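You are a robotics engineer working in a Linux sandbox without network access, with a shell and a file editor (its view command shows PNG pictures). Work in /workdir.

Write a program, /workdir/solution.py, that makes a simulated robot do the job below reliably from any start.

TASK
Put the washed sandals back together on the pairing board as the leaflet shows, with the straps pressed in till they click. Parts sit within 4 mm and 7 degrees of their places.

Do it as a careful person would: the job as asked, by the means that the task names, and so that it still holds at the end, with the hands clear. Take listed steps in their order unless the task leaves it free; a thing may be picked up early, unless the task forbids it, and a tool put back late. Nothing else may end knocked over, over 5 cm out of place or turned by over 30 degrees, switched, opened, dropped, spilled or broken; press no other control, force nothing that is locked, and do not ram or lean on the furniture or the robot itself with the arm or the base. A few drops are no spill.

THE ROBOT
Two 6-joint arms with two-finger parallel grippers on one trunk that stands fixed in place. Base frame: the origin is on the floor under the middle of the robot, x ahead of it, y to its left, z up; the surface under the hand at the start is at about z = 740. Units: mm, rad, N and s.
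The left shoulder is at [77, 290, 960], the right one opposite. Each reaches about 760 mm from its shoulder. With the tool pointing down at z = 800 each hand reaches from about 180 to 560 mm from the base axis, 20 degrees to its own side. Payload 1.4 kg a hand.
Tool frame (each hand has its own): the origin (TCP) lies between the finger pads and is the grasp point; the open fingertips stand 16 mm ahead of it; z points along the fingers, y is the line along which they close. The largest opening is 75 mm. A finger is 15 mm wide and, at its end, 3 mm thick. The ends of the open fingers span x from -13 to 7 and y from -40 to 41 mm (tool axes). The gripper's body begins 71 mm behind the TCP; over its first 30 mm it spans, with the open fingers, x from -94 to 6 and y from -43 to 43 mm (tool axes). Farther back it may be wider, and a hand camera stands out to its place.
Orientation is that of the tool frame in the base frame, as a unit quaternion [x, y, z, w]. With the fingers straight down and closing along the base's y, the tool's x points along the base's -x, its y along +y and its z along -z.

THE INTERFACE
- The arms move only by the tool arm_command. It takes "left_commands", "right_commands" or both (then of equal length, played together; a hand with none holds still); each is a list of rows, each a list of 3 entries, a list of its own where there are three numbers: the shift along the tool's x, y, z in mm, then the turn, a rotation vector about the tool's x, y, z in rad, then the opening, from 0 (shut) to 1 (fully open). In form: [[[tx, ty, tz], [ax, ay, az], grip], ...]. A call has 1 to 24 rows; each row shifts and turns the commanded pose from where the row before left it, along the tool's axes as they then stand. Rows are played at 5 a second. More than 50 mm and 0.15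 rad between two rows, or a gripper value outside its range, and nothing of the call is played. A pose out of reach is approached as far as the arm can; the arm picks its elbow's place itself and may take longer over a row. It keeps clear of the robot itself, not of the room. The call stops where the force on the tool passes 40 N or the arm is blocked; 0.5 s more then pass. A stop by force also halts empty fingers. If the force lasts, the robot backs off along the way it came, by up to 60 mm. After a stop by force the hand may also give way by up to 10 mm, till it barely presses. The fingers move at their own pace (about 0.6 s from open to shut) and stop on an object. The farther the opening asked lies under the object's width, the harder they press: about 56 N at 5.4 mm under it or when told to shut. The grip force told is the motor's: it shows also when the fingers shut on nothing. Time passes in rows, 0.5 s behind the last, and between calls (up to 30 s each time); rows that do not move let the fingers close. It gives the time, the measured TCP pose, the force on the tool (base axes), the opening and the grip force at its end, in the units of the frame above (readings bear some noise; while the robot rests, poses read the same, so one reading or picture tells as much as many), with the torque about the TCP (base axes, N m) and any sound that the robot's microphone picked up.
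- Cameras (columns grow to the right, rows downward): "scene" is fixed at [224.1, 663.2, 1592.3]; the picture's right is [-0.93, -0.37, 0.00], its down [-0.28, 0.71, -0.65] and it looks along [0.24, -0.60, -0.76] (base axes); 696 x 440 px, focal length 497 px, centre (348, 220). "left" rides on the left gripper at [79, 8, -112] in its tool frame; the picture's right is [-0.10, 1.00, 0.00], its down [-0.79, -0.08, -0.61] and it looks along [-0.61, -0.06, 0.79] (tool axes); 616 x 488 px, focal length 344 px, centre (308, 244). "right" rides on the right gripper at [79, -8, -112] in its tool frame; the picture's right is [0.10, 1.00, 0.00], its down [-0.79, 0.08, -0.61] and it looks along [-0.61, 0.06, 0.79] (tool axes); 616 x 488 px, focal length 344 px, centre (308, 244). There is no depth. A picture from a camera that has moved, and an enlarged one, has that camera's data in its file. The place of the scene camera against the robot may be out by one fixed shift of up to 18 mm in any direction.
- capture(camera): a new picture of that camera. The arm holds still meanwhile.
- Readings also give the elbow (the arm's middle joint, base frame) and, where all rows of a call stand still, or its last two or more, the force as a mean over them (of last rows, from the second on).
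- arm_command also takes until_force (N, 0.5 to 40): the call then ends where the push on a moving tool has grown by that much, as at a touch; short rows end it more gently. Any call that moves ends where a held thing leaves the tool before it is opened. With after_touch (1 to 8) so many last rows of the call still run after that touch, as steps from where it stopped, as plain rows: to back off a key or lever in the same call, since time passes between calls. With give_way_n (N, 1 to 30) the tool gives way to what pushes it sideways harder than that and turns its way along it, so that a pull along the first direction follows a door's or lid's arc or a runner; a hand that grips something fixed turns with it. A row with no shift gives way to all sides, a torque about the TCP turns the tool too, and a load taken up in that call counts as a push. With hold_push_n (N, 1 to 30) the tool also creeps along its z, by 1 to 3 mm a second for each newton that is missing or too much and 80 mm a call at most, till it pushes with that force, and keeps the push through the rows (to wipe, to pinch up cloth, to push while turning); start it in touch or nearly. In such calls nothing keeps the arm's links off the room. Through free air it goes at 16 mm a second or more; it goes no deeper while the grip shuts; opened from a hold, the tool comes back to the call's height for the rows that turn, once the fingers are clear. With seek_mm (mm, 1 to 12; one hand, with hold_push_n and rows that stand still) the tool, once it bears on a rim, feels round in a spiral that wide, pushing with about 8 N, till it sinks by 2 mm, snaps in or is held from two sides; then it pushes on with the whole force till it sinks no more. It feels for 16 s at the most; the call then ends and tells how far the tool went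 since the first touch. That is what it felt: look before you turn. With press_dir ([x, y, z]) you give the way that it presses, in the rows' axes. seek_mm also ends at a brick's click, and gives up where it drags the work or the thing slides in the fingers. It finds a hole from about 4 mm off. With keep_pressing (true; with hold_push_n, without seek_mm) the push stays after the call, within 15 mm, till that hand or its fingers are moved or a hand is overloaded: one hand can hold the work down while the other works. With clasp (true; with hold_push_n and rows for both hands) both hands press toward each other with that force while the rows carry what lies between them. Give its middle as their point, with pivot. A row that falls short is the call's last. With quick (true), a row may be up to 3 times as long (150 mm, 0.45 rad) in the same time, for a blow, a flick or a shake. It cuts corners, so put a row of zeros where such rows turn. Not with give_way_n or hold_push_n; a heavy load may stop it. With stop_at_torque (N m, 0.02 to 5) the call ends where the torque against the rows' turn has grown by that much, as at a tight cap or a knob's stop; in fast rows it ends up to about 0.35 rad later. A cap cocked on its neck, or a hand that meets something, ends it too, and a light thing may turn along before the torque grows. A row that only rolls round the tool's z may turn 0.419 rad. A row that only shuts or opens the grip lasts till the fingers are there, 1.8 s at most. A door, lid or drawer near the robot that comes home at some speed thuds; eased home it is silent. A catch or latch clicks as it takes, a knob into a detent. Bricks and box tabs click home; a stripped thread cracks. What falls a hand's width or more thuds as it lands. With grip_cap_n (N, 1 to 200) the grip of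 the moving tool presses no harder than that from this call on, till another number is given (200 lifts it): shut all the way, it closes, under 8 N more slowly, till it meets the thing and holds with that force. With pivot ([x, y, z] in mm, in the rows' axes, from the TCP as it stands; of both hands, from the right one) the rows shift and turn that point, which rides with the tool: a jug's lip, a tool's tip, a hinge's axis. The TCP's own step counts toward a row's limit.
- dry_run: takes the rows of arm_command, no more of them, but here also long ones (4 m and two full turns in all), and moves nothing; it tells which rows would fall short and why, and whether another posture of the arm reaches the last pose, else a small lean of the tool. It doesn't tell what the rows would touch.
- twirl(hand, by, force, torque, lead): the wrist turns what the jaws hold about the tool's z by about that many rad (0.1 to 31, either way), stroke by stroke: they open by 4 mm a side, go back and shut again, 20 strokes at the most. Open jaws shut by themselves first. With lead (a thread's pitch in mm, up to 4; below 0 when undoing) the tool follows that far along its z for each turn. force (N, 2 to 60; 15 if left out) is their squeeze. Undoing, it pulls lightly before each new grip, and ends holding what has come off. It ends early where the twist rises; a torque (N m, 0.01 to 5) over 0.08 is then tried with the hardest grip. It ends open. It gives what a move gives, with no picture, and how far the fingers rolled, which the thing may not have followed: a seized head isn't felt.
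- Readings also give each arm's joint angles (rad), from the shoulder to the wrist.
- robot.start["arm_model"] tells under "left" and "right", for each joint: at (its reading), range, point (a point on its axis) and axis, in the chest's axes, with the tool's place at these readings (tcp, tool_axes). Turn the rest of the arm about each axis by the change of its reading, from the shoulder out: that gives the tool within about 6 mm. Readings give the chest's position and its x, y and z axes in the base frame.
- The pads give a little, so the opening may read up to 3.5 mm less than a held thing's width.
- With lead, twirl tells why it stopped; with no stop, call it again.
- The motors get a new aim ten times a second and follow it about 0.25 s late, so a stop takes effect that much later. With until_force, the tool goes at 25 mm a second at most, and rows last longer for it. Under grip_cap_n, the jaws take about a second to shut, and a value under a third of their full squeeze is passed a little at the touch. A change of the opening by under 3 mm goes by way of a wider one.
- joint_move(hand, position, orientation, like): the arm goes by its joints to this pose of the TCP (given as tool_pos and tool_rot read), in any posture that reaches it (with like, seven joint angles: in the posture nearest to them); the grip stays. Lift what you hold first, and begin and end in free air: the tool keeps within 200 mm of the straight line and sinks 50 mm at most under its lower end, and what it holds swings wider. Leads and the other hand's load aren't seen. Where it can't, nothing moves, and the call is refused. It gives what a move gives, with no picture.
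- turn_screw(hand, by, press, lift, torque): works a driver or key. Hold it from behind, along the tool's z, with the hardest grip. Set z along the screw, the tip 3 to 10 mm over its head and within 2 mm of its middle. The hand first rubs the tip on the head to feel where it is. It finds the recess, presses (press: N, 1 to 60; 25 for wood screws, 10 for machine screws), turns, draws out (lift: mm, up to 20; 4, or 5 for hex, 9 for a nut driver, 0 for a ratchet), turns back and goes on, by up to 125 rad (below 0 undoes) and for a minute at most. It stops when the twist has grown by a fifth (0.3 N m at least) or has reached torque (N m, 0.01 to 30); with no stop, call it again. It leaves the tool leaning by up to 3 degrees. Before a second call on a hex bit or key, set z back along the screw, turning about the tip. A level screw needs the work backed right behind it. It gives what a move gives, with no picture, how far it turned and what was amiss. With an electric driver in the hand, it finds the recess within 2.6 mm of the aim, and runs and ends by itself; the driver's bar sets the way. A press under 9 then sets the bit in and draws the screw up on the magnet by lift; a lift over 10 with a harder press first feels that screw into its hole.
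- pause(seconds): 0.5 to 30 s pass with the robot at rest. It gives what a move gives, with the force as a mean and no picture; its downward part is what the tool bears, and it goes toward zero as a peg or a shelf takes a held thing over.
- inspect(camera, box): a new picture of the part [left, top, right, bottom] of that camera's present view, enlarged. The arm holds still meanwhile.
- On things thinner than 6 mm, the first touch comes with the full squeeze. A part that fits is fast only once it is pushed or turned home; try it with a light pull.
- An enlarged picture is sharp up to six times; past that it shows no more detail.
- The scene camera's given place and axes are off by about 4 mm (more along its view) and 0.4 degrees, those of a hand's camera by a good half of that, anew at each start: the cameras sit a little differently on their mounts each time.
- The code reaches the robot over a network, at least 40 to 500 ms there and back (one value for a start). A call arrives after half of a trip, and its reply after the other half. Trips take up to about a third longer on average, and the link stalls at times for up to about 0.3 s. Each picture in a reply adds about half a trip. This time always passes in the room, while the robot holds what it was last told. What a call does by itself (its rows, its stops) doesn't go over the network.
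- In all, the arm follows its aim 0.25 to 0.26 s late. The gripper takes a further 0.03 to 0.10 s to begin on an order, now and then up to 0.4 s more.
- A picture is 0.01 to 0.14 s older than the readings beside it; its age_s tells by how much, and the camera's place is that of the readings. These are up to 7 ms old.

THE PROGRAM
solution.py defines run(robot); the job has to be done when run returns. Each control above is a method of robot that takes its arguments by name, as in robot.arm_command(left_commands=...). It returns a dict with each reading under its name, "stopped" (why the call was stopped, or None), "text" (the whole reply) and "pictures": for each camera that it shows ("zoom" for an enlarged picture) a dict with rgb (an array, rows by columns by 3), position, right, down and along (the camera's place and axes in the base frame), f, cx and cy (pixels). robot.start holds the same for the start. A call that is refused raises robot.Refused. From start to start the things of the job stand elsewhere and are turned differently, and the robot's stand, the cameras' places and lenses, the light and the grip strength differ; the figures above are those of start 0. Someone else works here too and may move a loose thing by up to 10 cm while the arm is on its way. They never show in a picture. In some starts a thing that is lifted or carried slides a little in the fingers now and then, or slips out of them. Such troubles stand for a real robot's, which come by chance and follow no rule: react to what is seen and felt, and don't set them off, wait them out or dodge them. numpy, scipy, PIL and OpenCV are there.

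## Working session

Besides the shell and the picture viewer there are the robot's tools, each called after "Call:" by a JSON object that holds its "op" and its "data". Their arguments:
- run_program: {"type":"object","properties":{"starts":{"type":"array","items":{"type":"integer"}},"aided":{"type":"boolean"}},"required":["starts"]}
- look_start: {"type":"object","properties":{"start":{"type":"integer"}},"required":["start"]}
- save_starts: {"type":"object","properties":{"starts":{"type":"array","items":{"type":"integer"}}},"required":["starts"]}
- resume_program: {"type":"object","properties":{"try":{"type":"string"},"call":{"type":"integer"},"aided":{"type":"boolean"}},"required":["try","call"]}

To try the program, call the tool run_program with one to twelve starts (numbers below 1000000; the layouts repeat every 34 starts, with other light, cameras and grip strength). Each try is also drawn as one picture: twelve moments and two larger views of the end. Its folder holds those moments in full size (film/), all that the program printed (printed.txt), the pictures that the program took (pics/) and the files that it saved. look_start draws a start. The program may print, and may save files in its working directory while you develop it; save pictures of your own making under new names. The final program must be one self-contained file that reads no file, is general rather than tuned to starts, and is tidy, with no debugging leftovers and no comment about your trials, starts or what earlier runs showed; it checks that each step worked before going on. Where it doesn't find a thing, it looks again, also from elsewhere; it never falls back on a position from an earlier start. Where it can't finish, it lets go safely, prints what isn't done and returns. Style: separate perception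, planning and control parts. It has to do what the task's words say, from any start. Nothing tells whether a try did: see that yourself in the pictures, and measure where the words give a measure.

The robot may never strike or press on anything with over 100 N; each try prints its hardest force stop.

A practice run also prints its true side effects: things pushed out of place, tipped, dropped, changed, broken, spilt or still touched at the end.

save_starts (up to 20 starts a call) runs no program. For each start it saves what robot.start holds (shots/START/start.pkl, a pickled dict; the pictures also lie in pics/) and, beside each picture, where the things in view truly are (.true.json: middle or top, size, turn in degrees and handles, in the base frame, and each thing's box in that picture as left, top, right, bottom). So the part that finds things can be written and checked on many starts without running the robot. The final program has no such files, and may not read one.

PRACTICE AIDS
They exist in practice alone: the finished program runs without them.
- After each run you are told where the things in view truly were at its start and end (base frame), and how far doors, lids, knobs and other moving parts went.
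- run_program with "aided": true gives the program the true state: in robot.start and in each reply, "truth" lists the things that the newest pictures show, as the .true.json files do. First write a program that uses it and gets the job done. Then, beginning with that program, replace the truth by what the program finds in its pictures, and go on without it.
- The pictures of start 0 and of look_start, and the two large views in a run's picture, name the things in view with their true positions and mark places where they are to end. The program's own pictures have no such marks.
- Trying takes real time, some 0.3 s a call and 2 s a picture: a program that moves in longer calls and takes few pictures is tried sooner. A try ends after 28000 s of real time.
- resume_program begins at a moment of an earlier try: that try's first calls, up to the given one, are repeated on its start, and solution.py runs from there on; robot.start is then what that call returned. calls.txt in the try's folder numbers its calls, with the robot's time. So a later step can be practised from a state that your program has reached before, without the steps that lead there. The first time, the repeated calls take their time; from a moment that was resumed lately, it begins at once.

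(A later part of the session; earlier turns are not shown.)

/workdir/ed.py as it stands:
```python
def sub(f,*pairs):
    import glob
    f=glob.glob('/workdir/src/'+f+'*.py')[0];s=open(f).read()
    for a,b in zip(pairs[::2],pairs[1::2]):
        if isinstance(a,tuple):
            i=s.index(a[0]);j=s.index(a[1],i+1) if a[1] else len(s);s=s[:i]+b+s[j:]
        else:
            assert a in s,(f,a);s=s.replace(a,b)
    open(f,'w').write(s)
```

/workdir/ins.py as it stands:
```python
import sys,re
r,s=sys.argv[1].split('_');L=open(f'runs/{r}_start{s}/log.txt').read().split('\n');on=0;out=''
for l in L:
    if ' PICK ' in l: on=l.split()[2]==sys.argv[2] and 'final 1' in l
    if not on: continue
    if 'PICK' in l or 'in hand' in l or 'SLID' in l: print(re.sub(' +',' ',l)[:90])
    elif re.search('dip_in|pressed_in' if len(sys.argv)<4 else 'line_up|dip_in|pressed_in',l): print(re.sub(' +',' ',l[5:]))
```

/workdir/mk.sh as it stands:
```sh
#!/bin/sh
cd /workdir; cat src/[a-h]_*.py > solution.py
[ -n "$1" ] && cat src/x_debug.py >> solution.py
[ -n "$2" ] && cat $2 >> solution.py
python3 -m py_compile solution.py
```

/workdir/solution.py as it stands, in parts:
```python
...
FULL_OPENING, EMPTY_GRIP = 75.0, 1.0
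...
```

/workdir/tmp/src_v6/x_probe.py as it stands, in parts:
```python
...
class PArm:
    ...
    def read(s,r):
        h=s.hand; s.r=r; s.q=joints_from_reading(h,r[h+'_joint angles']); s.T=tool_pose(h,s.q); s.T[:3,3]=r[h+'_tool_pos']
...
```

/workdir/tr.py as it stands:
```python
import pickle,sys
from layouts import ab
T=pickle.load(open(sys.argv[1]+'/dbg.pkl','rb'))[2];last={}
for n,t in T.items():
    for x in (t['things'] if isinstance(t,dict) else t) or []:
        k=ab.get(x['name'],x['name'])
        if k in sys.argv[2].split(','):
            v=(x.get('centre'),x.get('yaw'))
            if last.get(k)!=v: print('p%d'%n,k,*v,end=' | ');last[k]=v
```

```bash
cd /workdir && sed -n 140,371p src/f_plan.py
```

```text
        x0, x1, y1 = (np.interp(z, FINGER[:, 0], FINGER[:, k]) for k in (1, 2, 4))
        return [(x, side * (opening / 2 + y1), z) for side in (1, -1) for x in np.linspace(x0, x1, 2 + int((x1 - x0) / 30))]

    half = max(52.0, opening / 2 + 24)
    plate = [(x, y, z) for x in np.linspace(-94, 8, 4) for y in np.linspace(-half, half, 4) for z in (-55, -85)]
    camera = [(87 + x, y, -122 + z) for x, z in ((17, 0), (12, 12), (0, 17), (-17, 0), (-45, 6)) for y in (-20, 20)]
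    motor = [(-44 + x, y, -190) for x, y in ((32, 0), (0, 32), (-32, 0), (0, -32))]
    return np.array(section(15) + section(4) + section(-8)), np.array(section(-22) + section(-38) + plate + camera + motor)


def spread_over(poses, points):
    return np.einsum("...ij,kj->...ki", poses[..., :3, :3], points, optimize=True) + poses[..., None, :3, 3]


class Ground:
    """How high things stand at each spot of the table, widened by three margins."""

    def __init__(self, world, without=()):
        self.board = NEAREST_BOARD if world.things[0].pose is None else world.things[0].pose[:3, 3]
        x, y = (GRID_CORNER - self.board[:2])[:, None, None] + CELL * np.indices(GRID_SIZE)
        height = np.clip((x - LEAFLET_FOOT + 8) * LEAFLET_SLOPE, 0, LEAFLET_HEIGHT)
        height *= (np.abs(y - world.leaflet_y()) < LEAFLET_HALF_WIDTH) | (np.abs(y) > OTHER_LEAFLETS)
        height = (TABLE_Z + height).astype(np.float32)
        faces = [face for thing in world.known() if thing not in without for face in
                 apply(world.pose_of(thing), thing.kind.shape.faces[thing.kind.shape.paints != PLAIN])]
        for face in sorted(faces, key=lambda face: face[:, 2].max()):
            corners = np.round((face[:, 1::-1] - GRID_CORNER[::-1]) / CELL).astype(np.int32)
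            cv2.fillConvexPoly(height, corners, float(face[:, 2].max()))
        self.heights = [cv2.dilate(height, cv2.getStructuringElement(cv2.MORPH_ELLIPSE, (n, n))) for n in (3, 7, 13)]

    def gaps(self, points, margin):
        cells = np.round((points[..., :2] - GRID_CORNER) / CELL).astype(int).clip(0, np.array(GRID_SIZE) - 1)
        return points[..., 2] - self.heights[margin][cells[..., 0], cells[..., 1]]

    def crowding(self, poses, opening):
        """For each tool pose, a cost for coming near to things; it is infinite for touching them."""
        tips, body = (spread_over(poses, points) for points in hand_points(opening))
        touching = (self.gaps(tips, 0).min(-1) < 0) | (self.gaps(body, 1).min(-1) < 6) | (body[..., 0].min(-1) < TRUNK_FRONT)
        cost = 1.5 * (self.gaps(tips, 1).min(-1) < 1) + 2 * ramp(self.gaps(body, 2).min(-1), 25, 5)
        return np.where(touching, np.inf, cost)

    def free_places(self, kind, rest, chance, most=700):
        """Poses on the bare table where a part could be put down."""
        spots = np.mgrid[TABLE_EDGE + 40:150:22, -NEIGHBOURS:NEIGHBOURS:22, 0:1].reshape(3, -1).T
        rest = shifted(rest, -apply(rest, kind.middle) * (1, 1, 0))
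        poses = np.tile(turned(rest, YAWS), (len(spots), 1, 1))
        poses = shifted(poses, np.repeat(spots + (*self.board[:2], TABLE_Z), len(YAWS), 0))
        points = spread_over(poses, np.unique(np.round(kind.shape.corners / 12) * 12, axis=0))
        bare = points[..., 2] - self.gaps(points, 2) < TABLE_Z + 1
        x, y = np.moveaxis(points[..., :2] - self.board[:2], -1, 0)
        poses = poses[np.all(bare & (x > TABLE_EDGE + 15) & (np.abs(y) < NEIGHBOURS - 40), 1)]
        return chance.permutation(np.vstack([poses @ twin for twin in kind.twins]))[:most * len(kind.twins)]


def strain(joints, margin=1.0):
    """A cost for postures near the limits of the arm; it is infinite within this share of the safe margin."""
    room, elbow = joint_room(joints), joints[..., 2]
    return np.where((room < 0.07 * margin) | (elbow < 0.36 + 0.16 * margin), np.inf,
                    2 * ramp(room, 0.3, 0.07) ** 2 + 3 * ramp(elbow, 1.1, 0.52) ** 2 + 6 * ramp(elbow, 0.85, 0.52) ** 2)


class Transfer:
    """One carry: this hand takes a part with this grasp and brings it to this pose.

    Where the arm cannot meet the part squarely, it comes with a twist, and the closing fingers turn the part.
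    """

    def __init__(self, cost, hand, grasp, twist, goal, final):
        self.cost, self.hand, self.twist, self.goal, self.final = cost, hand, pose(turn=twist * UP), goal, final
        self.grasp, self.width = self.twist @ grasp.pose, grasp.width
        self.opening = FULL_OPENING if twist else wide_enough(grasp)


def wide_enough(grasp):
    return min(FULL_OPENING, grasp.width + 22 + 30 * min(abs(grasp.pose[2, 1]), 0.4))


def awkwardness(grasp):
    """A cost for seating a part with a grasp that leans so far that the camera hardly sees the seat."""
    lean = abs(np.arctan2(grasp.pose[2, 0], -grasp.pose[2, 2]))
    return 5 * ramp(lean, 0.55, 0.98) ** 2 if grasp.seats and lean < 0.9 else np.inf


class Planner:
    """Plans for one part, among the other things as they stand now."""

    def __init__(self, world, thing, chance):
        self.world, self.thing, self.chance = world, thing, chance
        self.ground = Ground(world, [] if thing is None else [thing] + world.riders(thing))

    def tool_costs(self, hand, poses, opening):
        """For each tool pose, the cost of getting there from straight above."""
        cost = sum(strain(self.world.joints_for(hand, shifted(poses, rise * UP))) for rise in (0, 28)) / 2
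        reached = np.isfinite(cost)
        if reached.any():
            cost[reached] += self.ground.crowding(poses[reached], opening)
        return cost

    def grasp_costs(self, hand, poses, grasps, opening=None):
        """A table of costs, with a row for each pose of the part and a column for each grasp."""
        columns = [self.tool_costs(hand, poses @ grasp.pose, opening or wide_enough(grasp)) + grasp.cost / 2
                   for grasp in grasps]
        return np.reshape(columns, (len(grasps), len(poses))).T

    def take_costs(self, hand, grasps, twists):
        """For each grasp, the cost of taking the part where it lies, and the twist that this needs."""
        here = self.world.pose_of(self.thing)
        cants = np.array([abs((here @ grasp.pose)[2, 1]) for grasp in grasps])
        table = np.vstack([self.grasp_costs(hand, here @ pose(turn=twist * UP)[None], grasps, twist and FULL_OPENING)
                           + 6 * (twist != 0) + 7 * twist ** 2 + 150 * abs(twist) * cants ** 2 for twist in twists])
        return table.min(0), np.array(twists)[table.argmin(0)]

    def transfer(self, goals=None, whim=0.0):
        """The first carry on the cheapest way to one of the goals, straight or by way of the table.

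        A fallen strap is first righted, a quarter turn at a time. Without goals the part is only put out of the way.
        """
        kind, here = self.thing.kind, self.world.pose_of(self.thing)
        fallen = kind.way_of(here)
        grasps, final = self.grasps_by_strap() or kind.grasps[fallen], goals is not None and not fallen
        if final:
            goal_costs = np.array([[awkwardness(grasp) for grasp in grasps]])
        else:
            aside = goals is None
            goals = self.ground.free_places(kind, kind.tipped(RIGHTING[fallen]), self.chance)
            goal_costs = (self.remoteness(goals) + aside * 6 * ramp(norm(goals[:, :2, 3] - here[:2, 3]), 150, 50))[:, None]
        takes, twists, puts, plans = {}, {}, {}, []
        for hand in HANDS:
            takes[hand], twists[hand] = self.take_costs(hand, grasps, TWISTS[:1] if fallen else TWISTS)
            takes[hand] += whim * self.chance.random(len(grasps))
            table = self.grasp_costs(hand, goals, grasps) + goal_costs
            puts[hand] = table.min(0, initial=np.inf)
            for k in np.flatnonzero(np.isfinite(takes[hand] + puts[hand])):
                cost, goal = takes[hand][k] + puts[hand][k], goals[table[:, k].argmin()]
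                plans.append(Transfer(cost, hand, grasps[k], twists[hand][k], goal, final))
        if min([plan.cost for plan in plans], default=np.inf) > 4:
            plans += self.stopovers(grasps, kind.rests[fallen][0], takes, twists, puts)
        return min(plans, key=lambda plan: plan.cost, default=None)

    def grasps_by_strap(self):
        """A sole with straps is gripped by the strap that is nearest to its middle."""
        straps = sorted((rider for rider in self.world.riders(self.thing) if not rider.kind.flat),
                        key=lambda strap: abs(strap.pose[0, 3]))
        return [grasp._replace(pose=strap.pose @ grasp.pose)
                for strap in straps[:1] for grasp in strap.kind.grasps[0] if grasp.seats]

    def remoteness(self, places):
        """A cost for places far from the board or near the table's edge."""
        offsets = places[:, :2, 3] - self.ground.board[:2]
        return norm(offsets + (80, 0)) / 250 + 1.5 * ramp(offsets[:, 0] - TABLE_EDGE, 130, 40)

    def nearest_free_place(self, hand):
        """Where a part that is held anyhow can best be put down."""
        kind, here = self.thing.kind, self.world.pose_of(self.thing)
        places = np.vstack([self.ground.free_places(kind, rests[0], self.chance) for rests in kind.rests])
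        costs = self.tool_costs(hand, places @ inv(self.thing.pose), self.world.opening[hand] + 18)
        costs += norm(places[:, :2, 3] - here[:2, 3]) / 100 + 8 * (1 - places[:, 2, 2])
        return places[costs.argmin()] if np.isfinite(costs).any() else None

    def stopovers(self, grasps, rest, takes, twists, puts):
        places = self.ground.free_places(self.thing.kind, rest, self.chance)

        def table(hand, costs):
            best = [k for k in np.argsort(costs)[:30] if np.isfinite(costs[k])]
            return best, self.grasp_costs(hand, places, [grasps[k] for k in best]) + costs[best]

        onward = np.hstack([table(hand, puts[hand])[1] for hand in HANDS]).min(1, initial=30.0)
        onward += 4 + self.remoteness(places)
        for hand in HANDS:
            best, costs = table(hand, takes[hand])
            costs += onward[:, None]
            if np.isfinite(costs).any():
                place, k = np.unravel_index(costs.argmin(), costs.shape)
                yield Transfer(costs[place, k], hand, grasps[best[k]], twists[hand][best[k]], places[place], False)

    def raised(self, hand, T, rise, back=0.0):
        """Joints for a tool pose lifted and drawn back, leaning outward as far as the arm needs it."""
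        out = unit((T[:3, 3] - ARM_BASE[hand]) * (1, 1, 0))
        leans = np.arange(0, 0.8, 0.04)
        poses = np.array([pose(turn=lean * np.cross(out, UP)) @ T for lean in leans])
        poses[:, :3, 3] = T[:3, 3] + rise * UP - back * out
        joints = self.world.joints_for(hand, poses)
        best = np.argmin(np.minimum(strain(joints), 60 - 100 * np.minimum(joint_room(joints), 0.3)) + 14 * leans)
        return joints[best].clip(JOINT_LOW + (0.05, 0.05, 0.25, 0.05, 0.05, 0.05), JOINT_HIGH - 0.05)

    def viewpoint(self, hand, point, distance, yaw=None):
        """Joints that show this point in the free part of the hand's picture, from about so far and from this side."""
        heading = np.arctan2(*(point - ARM_BASE[hand])[1::-1])
        choices = [(turn, lean, share) for turn in np.arange(-1.6, 1.7, 0.2) for lean in np.arange(-0.2, 0.9, 0.1)
                   for share in (1.0, 0.85, 0.7)]
        poses = np.array([hand_down(point, (heading if yaw is None else yaw) + turn, lean)
                          @ pose(-camera_mount(hand)[:3, 3] - share * distance * FREE_VIEW)
                          for turn, lean, share in choices])
        joints, (turn, lean, share) = self.world.joints_for(hand, poses), np.transpose(choices)
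        cost = np.minimum(strain(joints) + self.ground.crowding(shifted(poses, -25 * UP), FULL_OPENING), 1000)
        return joints[np.argmin(cost + 2 * np.abs(turn) + 4 * lean ** 2 - 5 * share)].clip(JOINT_LOW, JOINT_HIGH)

    def route(self, hand, goal):
        """Corners of a low way to these joints that is clear of things and keeps a load over the table."""
        world = self.world
        points, start = np.vstack(hand_points(FULL_OPENING)), world.joints[hand]
        loaded = self.thing is not None and self.thing.carrier == hand
        if loaded:
            kind = self.thing.kind
            points = np.vstack([points, apply(self.thing.pose, [*kind.shape.corners, kind.middle])])

        def trouble(corners):
            poses = np.array([world.tool_at(hand, q) for a, b in zip(corners, corners[1:])
                              for q in np.linspace(a, b, 2 + int(np.abs(b - a).max() / 0.035))])
            swept = spread_over(poses, points)
            cost = np.maximum(18 - self.ground.gaps(swept, 2).min(1), 0)
            cost += 20 * np.maximum(3 - self.ground.gaps(swept, 0).min(1), 0)
            cost += np.maximum(TRUNK_FRONT - swept[..., 0].min(1), 0)
            if loaded:
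                cost += 0.1 * np.maximum(self.ground.board[0] + TABLE_EDGE + 30 - swept[:, -1, 0], 0)
            steps = np.diff(poses[:, :3, 3], axis=0)
            low = ramp(swept[1:, :, 2].min(1) - TABLE_Z, STRAP_TOP[RED] + 8, 0)
            return cost.sum() + 0.03 * norm(steps).sum() + 0.15 * low @ norm(steps[:, :2])

        here, there = world.pose_of(hand), world.tool_at(hand, goal)
        ways = [[goal]]
        for rise in (0, 25, 50, 85, 130):
            first, last = self.raised(hand, here, rise), self.raised(hand, there, rise)
            halfway = world.tool_at(hand, (first + last) / 2)
            ways += [[first, goal], [last, goal], [first, last, goal]]
            ways += [[first, self.raised(hand, halfway, 10, back), last, goal] for back in (-50, 60)]
            ways += [[first, self.raised(hand, here, rise, back), self.raised(hand, there, rise, back / 3), last, goal]
                     for back in (70, 160)]
            ways += [[first, self.raised(hand, there, rise, back), last, goal] for back in (70, 160)]
        return min(ways, key=lambda way: trouble([start] + way) + 0.3 * len(way))
```

```bash
cd /workdir && cat > tmp/e2.py <<'E'
from ed import sub
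sub('f_', '''FULL_OPENING, EMPTY_GRIP = 75.0, 1.0
''','''FULL_OPENING, EMPTY_GRIP, LETTING_GO = 75.0, 1.0, 24.0
''','self.world.opening[hand] + 18)','self.world.opening[hand] + LETTING_GO)')
sub('h_','np.clip(2 * arm.opening, 8, 18)','np.clip(2 * arm.opening, 8, LETTING_GO)')
E
PYTHONPATH=. python3 tmp/e2.py && ./mk.sh dbg && python3 -c "import ast;ast.parse(open('solution.py').read())"
```

```text
(no output)
```

Call:
{"op": "run_program", "data": {"starts": [212,213,214,215,216,217,218,219,220,221,222,223], "aided": true}}

```text
start 212: the program ran to its end; ended at 617 s after 330 calls; force stops 0; side effects: none; picture: runs/034_start212/film.png
truly, at the start (base frame, mm): left sandal sole middle [551.0, 111.0, 748.0], turned -172.0 degrees; left cork footbed middle [497.0, -460.0, 747.0], turned -160.0 degrees; right sandal sole middle [493.0, -321.0, 748.0], turned -3.0 degrees; right cork footbed middle [485.0, 288.0, 747.0], turned 174.0 degrees; yellow toe strap middle [374.0, 3.0, 764.0], turned 26.0 degrees; red instep strap middle [728.0, 226.0, 772.0], turned 175.0 degrees; yellow toe strap middle [419.0, -192.0, 764.0], turned -6.0 degrees; red instep strap middle [640.0, -470.0, 772.0], turned 163.0 degrees
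truly, at the end (base frame, mm): left sandal sole middle [559.0, -43.0, 760.0], turned 0.0 degrees; left cork footbed middle [559.0, -44.0, 769.0], turned 0.0 degrees; right sandal sole middle [558.0, -157.0, 760.0], turned 0.0 degrees; right cork footbed middle [558.0, -157.0, 769.0], turned 0.0 degrees; yellow toe strap middle [600.0, -43.0, 782.0], turned 0.0 degrees; red instep strap middle [541.0, -43.0, 790.0], turned 180.0 degrees; yellow toe strap middle [599.0, -157.0, 782.0], turned 0.0 degrees; red instep strap middle [540.0, -157.0, 790.0], turned 179.0 degrees; red scrap tray middle [540.0, 550.0, 752.0], turned -90.0 degrees; steel sieve middle [445.0, -735.0, 748.0], turned -90.0 degrees; red drain bung middle [542.0, -735.0, 760.0], turned -90.0 degrees
right footbed: it is not where it was seen before
Both sandals are together.

start 213: the program ran to its end; ended at 545 s after 253 calls; force stops 0; side effects: none; picture: runs/034_start213/film.png
truly, at the start (base frame, mm): left sandal sole middle [491.0, 336.0, 748.0], turned -9.0 degrees; left cork footbed middle [466.0, -307.0, 747.0], turned 0.0 degrees; right sandal sole middle [480.0, -125.0, 748.0], turned 0.0 degrees; right cork footbed middle [418.0, 559.0, 747.0], turned 106.0 degrees; yellow toe strap middle [494.0, -41.0, 765.0], turned -85.0 degrees; red instep strap middle [667.0, 413.0, 772.0], turned 65.0 degrees; yellow toe strap middle [348.0, 274.0, 764.0], turned -5.0 degrees; red instep strap middle [646.0, -223.0, 772.0], turned -159.0 degrees; steel sieve middle [395.0, -535.0, 748.0], turned -90.0 degrees; red drain bung middle [492.0, -535.0, 760.0], turned -90.0 degrees; wooden draining board middle [540.0, -535.0, 748.0], turned -90.0 degrees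; blue roller brush middle [573.0, -535.0, 771.0], turned -90.0 degrees; leaflet middle [721.0, 99.0, 883.0], turned -91.0 degrees
truly, at the end (base frame, mm): left sandal sole middle [508.0, 159.0, 760.0], turned 0.0 degrees; left cork footbed middle [509.0, 160.0, 769.0], turned 0.0 degrees; right sandal sole middle [509.0, 43.0, 760.0], turned 0.0 degrees; right cork footbed middle [509.0, 44.0, 769.0], turned 0.0 degrees; yellow toe strap middle [550.0, 43.0, 782.0], turned 180.0 degrees; red instep strap middle [490.0, 159.0, 790.0], turned 0.0 degrees; yellow toe strap middle [549.0, 160.0, 782.0], turned 1.0 degrees; red instep strap middle [491.0, 43.0, 790.0], turned 179.0 degrees; steel sieve middle [395.0, -535.0, 748.0], turned -90.0 degrees; red drain bung middle [492.0, -535.0, 760.0], turned -90.0 degrees; wooden draining board middle [540.0, -535.0, 748.0], turned -90.0 degrees; blue roller brush middle [573.0, -535.0, 771.0], turned -90.0 degrees; red scrap tray middle [490.0, 750.0, 752.0], turned -90.0 degrees
right footbed: it is not where it was seen before
Both sandals are together.

start 214: the program ran to its end; ended at 838 s after 358 calls; force stops 0; side effects: none; picture: runs/034_start214/film.png
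truly, at the start (base frame, mm): left sandal sole middle [411.0, 275.0, 748.0], turned 175.0 degrees; left cork footbed middle [457.0, -391.0, 747.0], turned 98.0 degrees; right sandal sole middle [392.0, -175.0, 748.0], turned -25.0 degrees; right cork footbed middle [421.0, 406.0, 747.0], turned 177.0 degrees; yellow toe strap middle [378.0, 113.0, 765.0], turned 4.0 degrees; red instep strap middle [658.0, 367.0, 772.0], turned 67.0 degrees; yellow toe strap middle [344.0, -48.0, 764.0], turned -101.0 degrees; red instep strap middle [616.0, -256.0, 772.0], turned 155.0 degrees; leaflet middle [719.0, 57.0, 883.0], turned -91.0 degrees
truly, at the end (base frame, mm): left sandal sole middle [508.0, 107.0, 760.0], turned 0.0 degrees; left cork footbed middle [508.0, 108.0, 769.0], turned 0.0 degrees; right sandal sole middle [508.0, -9.0, 760.0], turned 0.0 degrees; right cork footbed middle [508.0, -9.0, 769.0], turned 0.0 degrees; yellow toe strap middle [549.0, 107.0, 782.0], turned 0.0 degrees; red instep strap middle [490.0, 107.0, 790.0], turned 0.0 degrees; yellow toe strap middle [549.0, -9.0, 782.0], turned 1.0 degrees; red instep strap middle [490.0, -9.0, 790.0], turned 179.0 degrees; steel sieve middle [395.0, -585.0, 748.0], turned -90.0 degrees; red drain bung middle [492.0, -585.0, 760.0], turned -90.0 degrees; wooden draining board middle [540.0, -585.0, 748.0], turned -90.0 degrees; blue roller brush middle [573.0, -585.0, 771.0], turned -90.0 degrees; red scrap tray middle [490.0, 700.0, 752.0], turned -90.0 degrees
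right instep strap: it does not click into its slots
Both sandals are together.

start 215: the program ran to its end; ended at 525 s after 263 calls; force stops 0; side effects: none; picture: runs/034_start215/film.png
truly, at the start (base frame, mm): left sandal sole middle [474.0, 256.0, 748.0], turned 173.0 degrees; left cork footbed middle [410.0, -398.0, 747.0], turned -74.0 degrees; right sandal sole middle [515.0, -183.0, 748.0], turned -10.0 degrees; right cork footbed middle [494.0, 493.0, 747.0], turned 106.0 degrees; yellow toe strap middle [356.0, -156.0, 764.0], turned 3.0 degrees; red instep strap middle [645.0, 406.0, 772.0], turned -148.0 degrees; yellow toe strap middle [343.0, 54.0, 764.0], turned 24.0 degrees; red instep strap middle [567.0, -328.0, 772.0], turned 36.0 degrees; red scrap tray middle [490.0, 700.0, 752.0], turned -90.0 degrees
truly, at the end (base frame, mm): left sandal sole middle [508.0, 109.0, 760.0], turned 0.0 degrees; left cork footbed middle [508.0, 109.0, 769.0], turned 0.0 degrees; right sandal sole middle [509.0, -10.0, 760.0], turned 0.0 degrees; right cork footbed middle [510.0, -9.0, 769.0], turned 0.0 degrees; yellow toe strap middle [550.0, -9.0, 782.0], turned 0.0 degrees; red instep strap middle [490.0, 109.0, 790.0], turned 180.0 degrees; yellow toe strap middle [549.0, 109.0, 782.0], turned 180.0 degrees; red instep strap middle [491.0, -10.0, 790.0], turned 180.0 degrees; steel sieve middle [395.0, -585.0, 748.0], turned -90.0 degrees; red drain bung middle [492.0, -585.0, 760.0], turned -90.0 degrees; wooden draining board middle [540.0, -585.0, 748.0], turned -90.0 degrees; blue roller brush middle [573.0, -585.0, 771.0], turned -90.0 degrees; red scrap tray middle [490.0, 700.0, 752.0], turned -90.0 degrees
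Both sandals are together.

start 216: the program ran to its end; ended at 593 s after 290 calls; force stops 0; side effects: none; picture: runs/034_start216/film.png
truly, at the start (base frame, mm): left sandal sole middle [424.0, 289.0, 748.0], turned -38.0 degrees; left cork footbed middle [531.0, -355.0, 747.0], turned 169.0 degrees; right sandal sole middle [514.0, -157.0, 748.0], turned 176.0 degrees; right cork footbed middle [459.0, 490.0, 747.0], turned -33.0 degrees; yellow toe strap middle [401.0, 18.0, 764.0], turned 173.0 degrees; red instep strap middle [595.0, 267.0, 772.0], turned -122.0 degrees; yellow toe strap middle [482.0, -263.0, 764.0], turned -99.0 degrees; red instep strap middle [605.0, -255.0, 772.0], turned 65.0 degrees; steel sieve middle [445.0, -585.0, 748.0], turned -90.0 degrees; red drain bung middle [542.0, -585.0, 760.0], turned -90.0 degrees; wooden draining board middle [590.0, -585.0, 748.0], turned -90.0 degrees; blue roller brush middle [623.0, -585.0, 771.0], turned -90.0 degrees
truly, at the end (base frame, mm): left sandal sole middle [559.0, 108.0, 760.0], turned 0.0 degrees; left cork footbed middle [560.0, 108.0, 769.0], turned 0.0 degrees; right sandal sole middle [558.0, -8.0, 760.0], turned 0.0 degrees; right cork footbed middle [557.0, -7.0, 769.0], turned 0.0 degrees; yellow toe strap middle [600.0, 108.0, 782.0], turned 180.0 degrees; red instep strap middle [541.0, 108.0, 790.0], turned -179.0 degrees; yellow toe strap middle [599.0, -7.0, 782.0], turned 1.0 degrees; red instep strap middle [540.0, -8.0, 790.0], turned -180.0 degrees; steel sieve middle [445.0, -585.0, 748.0], turned -90.0 degrees; red drain bung middle [542.0, -585.0, 760.0], turned -90.0 degrees; wooden draining board middle [590.0, -585.0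, 748.0], turned -90.0 degrees; blue roller brush middle [623.0, -585.0, 771.0], turned -90.0 degrees; red scrap tray middle [540.0, 700.0, 752.0], turned -90.0 degrees
left sole: it is not where it was seen before
Both sandals are together.

start 217: the program ran to its end; ended at 605 s after 303 calls; force stops 0; side effects: none; picture: runs/034_start217/film.png
truly, at the start (base frame, mm): left sandal sole middle [461.0, 265.0, 748.0], turned -2.0 degrees; left cork footbed middle [461.0, -384.0, 747.0], turned 20.0 degrees; right sandal sole middle [438.0, -200.0, 748.0], turned -14.0 degrees; right cork footbed middle [494.0, 413.0, 747.0], turned -176.0 degrees; yellow toe strap middle [344.0, 152.0, 764.0], turned -53.0 degrees; red instep strap middle [644.0, 323.0, 772.0], turned 105.0 degrees; yellow toe strap middle [351.0, -97.0, 764.0], turned 85.0 degrees; red instep strap middle [669.0, -221.0, 772.0], turned -4.0 degrees; steel sieve middle [395.0, -585.0, 748.0], turned -90.0 degrees; red drain bung middle [492.0, -585.0, 760.0], turned -90.0 degrees; wooden draining board middle [540.0, -585.0, 748.0], turned -90.0 degrees; blue roller brush middle [573.0, -585.0, 771.0], turned -90.0 degrees; leaflet middle [721.0, 50.0, 883.0], turned -90.0 degrees
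truly, at the end (base frame, mm): left sandal sole middle [508.0, 108.0, 760.0], turned 1.0 degrees; left cork footbed middle [509.0, 107.0, 769.0], turned 1.0 degrees; right sandal sole middle [508.0, -9.0, 760.0], turned 0.0 degrees; right cork footbed middle [508.0, -8.0, 769.0], turned 0.0 degrees; yellow toe strap middle [549.0, 108.0, 782.0], turned -179.0 degrees; red instep strap middle [490.0, 108.0, 790.0], turned 1.0 degrees; yellow toe strap middle [549.0, -9.0, 782.0], turned -180.0 degrees; red instep strap middle [490.0, -9.0, 790.0], turned -1.0 degrees; steel sieve middle [395.0, -585.0, 748.0], turned -90.0 degrees; red drain bung middle [492.0, -585.0, 760.0], turned -90.0 degrees; wooden draining board middle [540.0, -585.0, 748.0], turned -90.0 degrees; blue roller brush middle [573.0, -585.0, 771.0], turned -90.0 degrees; red scrap tray middle [490.0, 700.0, 752.0], turned -90.0 degrees
left sole: it is not between the fingers
Both sandals are together.

start 218: the program ran to its end; ended at 556 s after 273 calls; force stops 0; side effects: none; picture: runs/034_start218/film.png
truly, at the start (base frame, mm): left sandal sole middle [581.0, 252.0, 748.0], turned 5.0 degrees; left cork footbed middle [465.0, -437.0, 747.0], turned -80.0 degrees; right sandal sole middle [575.0, -230.0, 748.0], turned -5.0 degrees; right cork footbed middle [513.0, 465.0, 747.0], turned 157.0 degrees; yellow toe strap middle [426.0, 147.0, 764.0], turned 94.0 degrees; red instep strap middle [691.0, 353.0, 772.0], turned 99.0 degrees; yellow toe strap middle [481.0, -141.0, 765.0], turned -86.0 degrees; red instep strap middle [392.0, -199.0, 772.0], turned 166.0 degrees; steel sieve middle [445.0, -635.0, 748.0], turned -90.0 degrees; red drain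 bung middle [542.0, -635.0, 760.0], turned -90.0 degrees; red scrap tray middle [540.0, 650.0, 752.0], turned -90.0 degrees; wooden draining board middle [590.0, -635.0, 748.0], turned -90.0 degrees; blue roller brush middle [623.0, -635.0, 771.0], turned -90.0 degrees
truly, at the end (base frame, mm): left sandal sole middle [559.0, 59.0, 760.0], turned 0.0 degrees; left cork footbed middle [559.0, 58.0, 769.0], turned 0.0 degrees; right sandal sole middle [557.0, -59.0, 760.0], turned 0.0 degrees; right cork footbed middle [556.0, -59.0, 769.0], turned 0.0 degrees; yellow toe strap middle [600.0, 59.0, 782.0], turned 0.0 degrees; red instep strap middle [541.0, 59.0, 790.0], turned 1.0 degrees; yellow toe strap middle [598.0, -59.0, 782.0], turned 0.0 degrees; red instep strap middle [539.0, -59.0, 790.0], turned 180.0 degrees; steel sieve middle [445.0, -635.0, 748.0], turned -90.0 degrees; red drain bung middle [542.0, -635.0, 760.0], turned -90.0 degrees; red scrap tray middle [540.0, 650.0, 752.0], turned -90.0 degrees; wooden draining board middle [590.0, -635.0, 748.0], turned -90.0 degrees; blue roller brush middle [623.0, -635.0, 771.0], turned -90.0 degrees
Both sandals are together.

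start 219: the program ran to its end; ended at 614 s after 317 calls; force stops 0; side effects: none; picture: runs/034_start219/film.png
truly, at the start (base frame, mm): left sandal sole middle [413.0, 227.0, 748.0], turned -170.0 degrees; left cork footbed middle [421.0, -386.0, 747.0], turned 154.0 degrees; right sandal sole middle [393.0, -186.0, 748.0], turned -180.0 degrees; right cork footbed middle [402.0, 425.0, 747.0], turned 4.0 degrees; yellow toe strap middle [343.0, 33.0, 764.0], turned -86.0 degrees; red instep strap middle [713.0, 259.0, 772.0], turned 0.0 degrees; yellow toe strap middle [330.0, -65.0, 764.0], turned -1.0 degrees; red instep strap middle [573.0, -215.0, 772.0], turned -98.0 degrees
truly, at the end (base frame, mm): left sandal sole middle [508.0, 58.0, 760.0], turned 0.0 degrees; left cork footbed middle [508.0, 57.0, 769.0], turned 0.0 degrees; right sandal sole middle [508.0, -58.0, 760.0], turned 0.0 degrees; right cork footbed middle [508.0, -58.0, 769.0], turned 0.0 degrees; yellow toe strap middle [549.0, 58.0, 782.0], turned -180.0 degrees; red instep strap middle [490.0, 58.0, 790.0], turned 0.0 degrees; yellow toe strap middle [549.0, -58.0, 782.0], turned 0.0 degrees; red instep strap middle [490.0, -58.0, 790.0], turned 0.0 degrees; steel sieve middle [395.0, -635.0, 748.0], turned -90.0 degrees; red drain bung middle [492.0, -635.0, 760.0], turned -90.0 degrees; red scrap tray middle [490.0, 650.0, 752.0], turned -90.0 degrees; wooden draining board middle [540.0, -635.0, 748.0], turned -90.0 degrees; blue roller brush middle [573.0, -635.0, 771.0], turned -90.0 degrees
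Both sandals are together.

start 220: the program ran to its end; ended at 569 s after 320 calls; force stops 0; side effects: none; picture: runs/034_start220/film.png
truly, at the start (base frame, mm): left sandal sole middle [568.0, 165.0, 748.0], turned -3.0 degrees; left cork footbed middle [499.0, -436.0, 747.0], turned 2.0 degrees; right sandal sole middle [578.0, -252.0, 748.0], turned -166.0 degrees; right cork footbed middle [579.0, 277.0, 747.0], turned 0.0 degrees; yellow toe strap middle [405.0, 70.0, 764.0], turned -143.0 degrees; red instep strap middle [428.0, 410.0, 772.0], turned -151.0 degrees; yellow toe strap middle [385.0, -111.0, 764.0], turned 21.0 degrees; red instep strap middle [409.0, -205.0, 772.0], turned -85.0 degrees; red scrap tray middle [540.0, 600.0, 752.0], turned -90.0 degrees
truly, at the end (base frame, mm): left sandal sole middle [560.0, 7.0, 760.0], turned 0.0 degrees; left cork footbed middle [560.0, 8.0, 769.0], turned 0.0 degrees; right sandal sole middle [557.0, -110.0, 760.0], turned 0.0 degrees; right cork footbed middle [556.0, -111.0, 769.0], turned -1.0 degrees; yellow toe strap middle [601.0, 7.0, 782.0], turned 180.0 degrees; red instep strap middle [542.0, 7.0, 790.0], turned 180.0 degrees; yellow toe strap middle [598.0, -110.0, 782.0], turned 180.0 degrees; red instep strap middle [539.0, -110.0, 790.0], turned -180.0 degrees; steel sieve middle [445.0, -685.0, 748.0], turned -90.0 degrees; red scrap tray middle [540.0, 600.0, 752.0], turned -90.0 degrees; red drain bung middle [542.0, -685.0, 760.0], turned -90.0 degrees
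right sole: the right arm did not get there: stopped in row 16 (right hand): the held thing left the tool; the commanded pose is now the measured one
Both sandals are together.

start 221: the program ran to its end; ended at 699 s after 316 calls; force stops 0; side effects: none; picture: runs/034_start221/film.png
truly, at the start (base frame, mm): left sandal sole middle [436.0, 187.0, 748.0], turned 176.0 degrees; left cork footbed middle [330.0, -362.0, 747.0], turned -67.0 degrees; right sandal sole middle [518.0, -281.0, 748.0], turned -166.0 degrees; right cork footbed middle [328.0, 393.0, 747.0], turned -113.0 degrees; yellow toe strap middle [290.0, 36.0, 764.0], turned 11.0 degrees; red instep strap middle [605.0, 336.0, 772.0], turned -66.0 degrees; yellow toe strap middle [292.0, -89.0, 764.0], turned 146.0 degrees; red instep strap middle [482.0, -494.0, 772.0], turned 99.0 degrees; leaflet middle [672.0, 55.0, 883.0], turned -90.0 degrees
truly, at the end (base frame, mm): left sandal sole middle [458.0, 9.0, 760.0], turned 0.0 degrees; left cork footbed middle [458.0, 8.0, 769.0], turned 0.0 degrees; right sandal sole middle [459.0, -107.0, 760.0], turned 0.0 degrees; right cork footbed middle [459.0, -108.0, 769.0], turned 0.0 degrees; yellow toe strap middle [499.0, 9.0, 782.0], turned 0.0 degrees; red instep strap middle [440.0, 9.0, 790.0], turned -179.0 degrees; yellow toe strap middle [500.0, -107.0, 782.0], turned -180.0 degrees; red instep strap middle [441.0, -107.0, 790.0], turned 179.0 degrees; red scrap tray middle [440.0, 600.0, 752.0], turned -90.0 degrees; steel sieve middle [345.0, -685.0, 748.0], turned -90.0 degrees; red drain bung middle [442.0, -685.0, 760.0], turned -90.0 degrees; wooden draining board middle [490.0, -685.0, 748.0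], turned -90.0 degrees; blue roller brush middle [523.0, -685.0, 771.0], turned -90.0 degrees; leaflet middle [669.0, 600.0, 883.0], turned -90.0 degrees
right sole: the right arm did not get there: stopped in row 9 (right hand): the held thing left the tool; the commanded pose is now the measured one
Both sandals are together.

start 222: the program ran to its end; ended at 577 s after 280 calls; force stops 0; side effects: none; picture: runs/034_start222/film.png
truly, at the start (base frame, mm): left sandal sole middle [484.0, 161.0, 748.0], turned -3.0 degrees; left cork footbed middle [367.0, -510.0, 747.0], turned -103.0 degrees; right sandal sole middle [495.0, -275.0, 748.0], turned 4.0 degrees; right cork footbed middle [611.0, 279.0, 747.0], turned -176.0 degrees; yellow toe strap middle [349.0, 200.0, 764.0], turned 0.0 degrees; red instep strap middle [480.0, 422.0, 772.0], turned 141.0 degrees; yellow toe strap middle [329.0, -173.0, 764.0], turned 36.0 degrees; red instep strap middle [466.0, -387.0, 772.0], turned 16.0 degrees; red scrap tray middle [490.0, 600.0, 752.0], turned -90.0 degrees
truly, at the end (base frame, mm): left sandal sole middle [508.0, 8.0, 760.0], turned 0.0 degrees; left cork footbed middle [507.0, 7.0, 769.0], turned 0.0 degrees; right sandal sole middle [509.0, -107.0, 760.0], turned 0.0 degrees; right cork footbed middle [509.0, -108.0, 769.0], turned 0.0 degrees; yellow toe strap middle [549.0, 7.0, 782.0], turned -1.0 degrees; red instep strap middle [490.0, 8.0, 790.0], turned 0.0 degrees; yellow toe strap middle [550.0, -107.0, 782.0], turned 0.0 degrees; red instep strap middle [491.0, -107.0, 790.0], turned 180.0 degrees; red scrap tray middle [490.0, 600.0, 752.0], turned -90.0 degrees; steel sieve middle [395.0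, -685.0, 748.0], turned -90.0 degrees; red drain bung middle [492.0, -685.0, 760.0], turned -90.0 degrees; wooden draining board middle [540.0, -685.0, 748.0], turned -90.0 degrees; blue roller brush middle [573.0, -685.0, 771.0], turned -90.0 degrees
Both sandals are together.

start 223: the program ran to its end; ended at 684 s after 382 calls; force stops 0; side effects: none; picture: runs/034_start223/film.png
truly, at the start (base frame, mm): left sandal sole middle [426.0, 148.0, 748.0], turned -8.0 degrees; left cork footbed middle [417.0, -514.0, 747.0], turned -118.0 degrees; right sandal sole middle [511.0, -310.0, 748.0], turned 7.0 degrees; right cork footbed middle [403.0, 360.0, 747.0], turned -81.0 degrees; yellow toe strap middle [338.0, 27.0, 764.0], turned -18.0 degrees; red instep strap middle [644.0, 164.0, 772.0], turned -34.0 degrees; yellow toe strap middle [358.0, -144.0, 764.0], turned 32.0 degrees; red instep strap middle [340.0, -334.0, 772.0], turned -25.0 degrees
truly, at the end (base frame, mm): left sandal sole middle [508.0, -42.0, 760.0], turned 0.0 degrees; left cork footbed middle [507.0, -43.0, 769.0], turned 0.0 degrees; right sandal sole middle [509.0, -157.0, 760.0], turned 0.0 degrees; right cork footbed middle [509.0, -156.0, 769.0], turned 0.0 degrees; yellow toe strap middle [549.0, -42.0, 782.0], turned 0.0 degrees; red instep strap middle [490.0, -42.0, 790.0], turned 0.0 degrees; yellow toe strap middle [550.0, -157.0, 782.0], turned -180.0 degrees; red instep strap middle [491.0, -157.0, 790.0], turned -180.0 degrees; red scrap tray middle [490.0, 550.0, 752.0], turned -90.0 degrees; steel sieve middle [395.0, -735.0, 748.0], turned -90.0 degrees; red drain bung middle [492.0, -735.0, 760.0], turned -90.0 degrees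; wooden draining board middle [540.0, -735.0, 748.0], turned -90.0 degrees
left sole: the left arm did not get there: stopped in row 11 (left hand): the held thing left the tool; the commanded pose is now the measured one
Both sandals are together.
```

```bash
cd /workdir && for s in 220 218; do grep -E "sits [SB]R|SITS|centred|PUT_IN [YR]|PICK [YR].*final 1" runs/034_start$s/log.txt | cut -c1-110; python3 tr.py runs/034_start$s SR | tail -c 330; echo; python3 tr.py runs/034_start$s BR | tail -c 330; echo; done; grep -n "^SEAT\|^PEGS" -A2 src/b_shapes.py | cut -c1-160
```

```text
 224     sits SR [-0.7  0.3  1.5  0.   0.3 -0. ]
 331     sits BR [-1.5 -0.4 -0.1  0.2 -0.  -0.8]
 331 PICK Y2 right cost 4.0 final 1 at -0 lean 35 cant -22 tw 0 from 412,69,36 to 604,2,-0
 391   centred [ 0.9 -1.1  1.3  0.2  0.2 -0.1]
 398 PUT_IN Y2 True sssssDbPP/b [ 0. -0. -0. -0. -0. -0.]
 398 PICK Y1 right cost 1.9 final 1 at 1 lean -14 cant 15 tw 0 from 389,-112,20 to 601,-113,180
 447   centred [-1.7 -1.2  1.   0.1  0.3  0.3]
 453     sits SR [-1.6 -1.2  0.8 -0.   0.2  0.3]
 453 PUT_IN Y1 True ssDbP/bbb [ 0. -0.  0. -0.  0.  0.]
 453 PICK R2 left cost 1.6 final 1 at -0 lean 35 cant 10 tw 0 from 438,409,28 to 547,3,-1
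 495   centred [ 1.3 -0.2  1.1 -0.2  0.  -0.2]
 501 PUT_IN R2 True ssDbP/ [ 0.  0. -0.  0. -0. -0.]
 501 PICK R1 right cost 0.2 final 1 at -0 lean -14 cant 0 tw 0 from 412,-209,95 to 544,-114,-0
 550   centred [-1.6 -2.3  0.8 -0.   0.  -0.2]
 556     sits SR [-1.6 -2.3  0.6 -0.   0.  -0.2]
 556 PUT_IN R1 True ssDbP/bbbb [-0.  0.  0.  0.  0.  0.]
 562     sits SR [-1.8 -2.   1.3 -0.3 -0.  -0.2]
 562     sits BR [-1.9 -0.4 -0.1  0.9  0.6 -0.8]
.0 | p33 SR [565.0, -107.0, 764.0] 0.0 | p38 SR [562.0, -109.0, 803.0] 0.0 | p39 SR [558.0, -110.0, 794.0] 0.0 | p40 SR [560.0, -105.0, 771.0] 0.0 | p41 SR [562.0, -106.0, 772.0] 0.0 | p42 SR [558.0, -108.0, 760.0] 0.0 | p68 SR [557.0, -109.0, 760.0] 1.0 | p93 SR [557.0, -109.0, 760.0] 0.0 | p116 SR [557.0, -110.0, 760.0] 0.0 | 
| p62 BR [577.0, 277.0, 788.0] -1.0 | p63 BR [552.0, -110.0, 805.0] 0.0 | p64 BR [557.0, -108.0, 779.0] 0.0 | p65 BR [559.0, -110.0, 784.0] 0.0 | p66 BR [557.0, -108.0, 772.0] 0.0 | p68 BR [556.0, -110.0, 771.0] 0.0 | p69 BR [556.0, -110.0, 769.0] 0.0 | p116 BR [556.0, -110.0, 769.0] -1.0 | p117 BR [556.0, -111.0, 769.0] -1.0 | 
 134     sits SR [-1.9 -0.3  1.3  0.1  0.  -0.1]
 283     sits BR [-1.4 -0.2  0.1  0.3  0.3 -0.3]
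 296 PICK Y1 left cost 2.8 final 1 at -0 lean 35 cant 15 tw 0 from 429,145,93 to 598,53,-1
 342   centred [ 1.4 -0.3  0.9  0.1  0.3 -0. ]
 349 PUT_IN Y1 True ssDbP/ [ 0.  0.  0. -0. -0.  0.]
 349 PICK Y2 right cost 2.0 final 1 at 0 lean 34 cant -5 tw 0 from 479,-145,93 to 595,-66,178
 396   centred [-1.7  0.1  1.3  0.3  0.3  0.1]
 403     sits SR [-2.4 -0.8  0.7  0.1  0.1  0.1]
 403 PUT_IN Y2 True ssDbP/ [ 0. -0. -0. -0. -0. -0.]
 403 PICK R1 left cost 3.6 final 1 at -0 lean 49 cant 0 tw 0 from 701,343,97 to 543,52,-1
 456   centred [0.4 1.1 0.7 0.  0.3 0.1]
 478   SITS NOT SR [-3.3 -0.7  1.2  0.3 -0.3 -0.1]
 478     sits BR [-1.4 -0.1 -0.   0.9  0.4 -0.4]
 490     sits SR [-2.2  0.5  1.1 -0.   0.3 -0.1]
 490 PUT_IN R1 True ssDbPP/ [ 0.2  0.2  0.  -0.1  0.2  0.6]
 490 PICK R2 right cost 0.6 final 1 at -0 lean 35 cant 0 tw 0 from 389,-203,164 to 538,-64,178
 534   centred [-1.9 -0.7  1.5  0.   0.2 -0.1]
 541     sits SR [-1.9 -0.9  0.7  0.3  0.1 -0.2]
 541 PUT_IN R2 True sDbP/bb [ 0. -0. -0. -0.  0.  0.]
 548     sits SR [-2.7 -0.6  1.2  0.  -0.2 -0. ]
 548     sits BR [-2.  -0.  -0.2  1.6  0.8 -0.6]
780.0] -6.0 | p20 SR [555.0, -56.0, 790.0] 0.0 | p21 SR [561.0, -56.0, 775.0] 0.0 | p22 SR [559.0, -58.0, 767.0] 0.0 | p23 SR [557.0, -59.0, 761.0] 0.0 | p24 SR [557.0, -58.0, 760.0] 0.0 | p72 SR [557.0, -58.0, 761.0] 0.0 | p73 SR [557.0, -59.0, 760.0] 0.0 | p98 SR [557.0, -59.0, 761.0] 0.0 | p100 SR [557.0, -59.0, 760.0] 0.0 | 
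89.0] -89.0 | p47 BR [551.0, -62.0, 806.0] 0.0 | p48 BR [561.0, -56.0, 780.0] 0.0 | p49 BR [558.0, -60.0, 780.0] 0.0 | p50 BR [556.0, -59.0, 771.0] 0.0 | p52 BR [556.0, -59.0, 769.0] 0.0 | p72 BR [557.0, -59.0, 770.0] 0.0 | p73 BR [556.0, -59.0, 769.0] 0.0 | p98 BR [556.0, -59.0, 770.0] 0.0 | p100 BR [556.0, -59.0, 769.0] 0.0 | 
25:SEAT = np.array([0.45, 58.2])
26:PEGS = np.array([(-101.7, 0.4), (-60.0, 32.8), (-59.3, -32.8), (69.6, 32.0), (69.6, -42.6), (101.9, -9.9)])
27-PEG_RADIUS, PEG_HEIGHT = 3.3, 9.0
28-# Sections of a finger in the tool frame: z, x from, x to, y from, y to (y counted from the jaw).
```

```bash
cd /workdir && grep -h "PUT_IN" runs/034*/log.txt runs/033*/log.txt | awk '{if (length($5)>13) print $3,$5}'; grep -E "PICK R|MISHAP" runs/034_start214/log.txt; python3 ins.py 034_214 R2 | head -30;  python3 ins.py 034_214 R1 | head -30
```

```text
R2 ssDssDssDssDssDsDsDsD
BL ssDPDbPDsDPDbPD
BR sssDPDbPDsssDPDbPDsDPDbPDsDPDbPDsssDPDbPDsDPDbPDsDPD
R2 sssDsDssDbPPPbPPPbPPPsssDsssDbP/
 555 PICK R1 left cost 1.3 final 1 at -0 lean 35 cant 5 tw 0 from 658,375,67 to 491,113,0
 617 PICK R2 right cost 1.2 final 1 at 0 lean 35 cant -5 tw 0 from 624,-253,155 to 492,-5,-179
 738 MISHAP p120 it does not click into its slots
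 757 PICK R2 right cost 0.5 final 1 at -0 lean 28 cant 0 tw 0 from 486,-117,74 to 490,-7,179
 617 PICK R2 right cost 1.2 final 1 at 0 lean 35 cant -5 tw 0 from 624,-253,155 to 492,-5,
 643 in hand [-0.2 1.8 -2.1 0.2 -0. -0. ] width 27.3 reaches 0
 p102 dip_in [0.8 0.1 9.5 0.4 0.3 0.4] feet 9.2..9.8
 p105 dip_in [0.3 0.1 9.3 0.1 0. 0.2] feet 9.2..9.4
 p108 dip_in [-0.5 0.5 9. 0.1 -0.1 0.1] feet 8.9..9.1
 p111 dip_in [-0.2 -0.1 9.3 -0.2 0.1 0.3] feet 9.1..9.4
 p114 dip_in [0.7 0.8 8.3 0.5 0.2 0.3] feet 8.0..8.7
 p116 dip_in [-1.2 0.3 8.9 -0. 0.1 -0.1] feet 8.9..9.0
 p118 dip_in [ 0.2 1.9 8.6 -0. 0.1 0.2] feet 8.6..8.7
 p120 dip_in [-0.6 -1.7 9. 0.4 0.2 0. ] feet 8.7..9.3
 757 PICK R2 right cost 0.5 final 1 at -0 lean 28 cant 0 tw 0 from 486,-117,74 to 490,-7,1
 770 in hand [ 0. 2.8 -0.9 0.4 -0. -0. ] width 27.4 reaches 0
 p128 dip_in [-0.9 -0. 3.6 0.6 0.3 0.3] feet 3.2..4.1
 555 PICK R1 left cost 1.3 final 1 at -0 lean 35 cant 5 tw 0 from 658,375,67 to 491,113,0
 578 in hand [-0.2 -2.5 2.4 -0.4 -0. -0. ] width 27.2 reaches 0
 p91 dip_in [-0.7 0.1 3.5 0.5 0.4 0.1] feet 3.0..3.9
```

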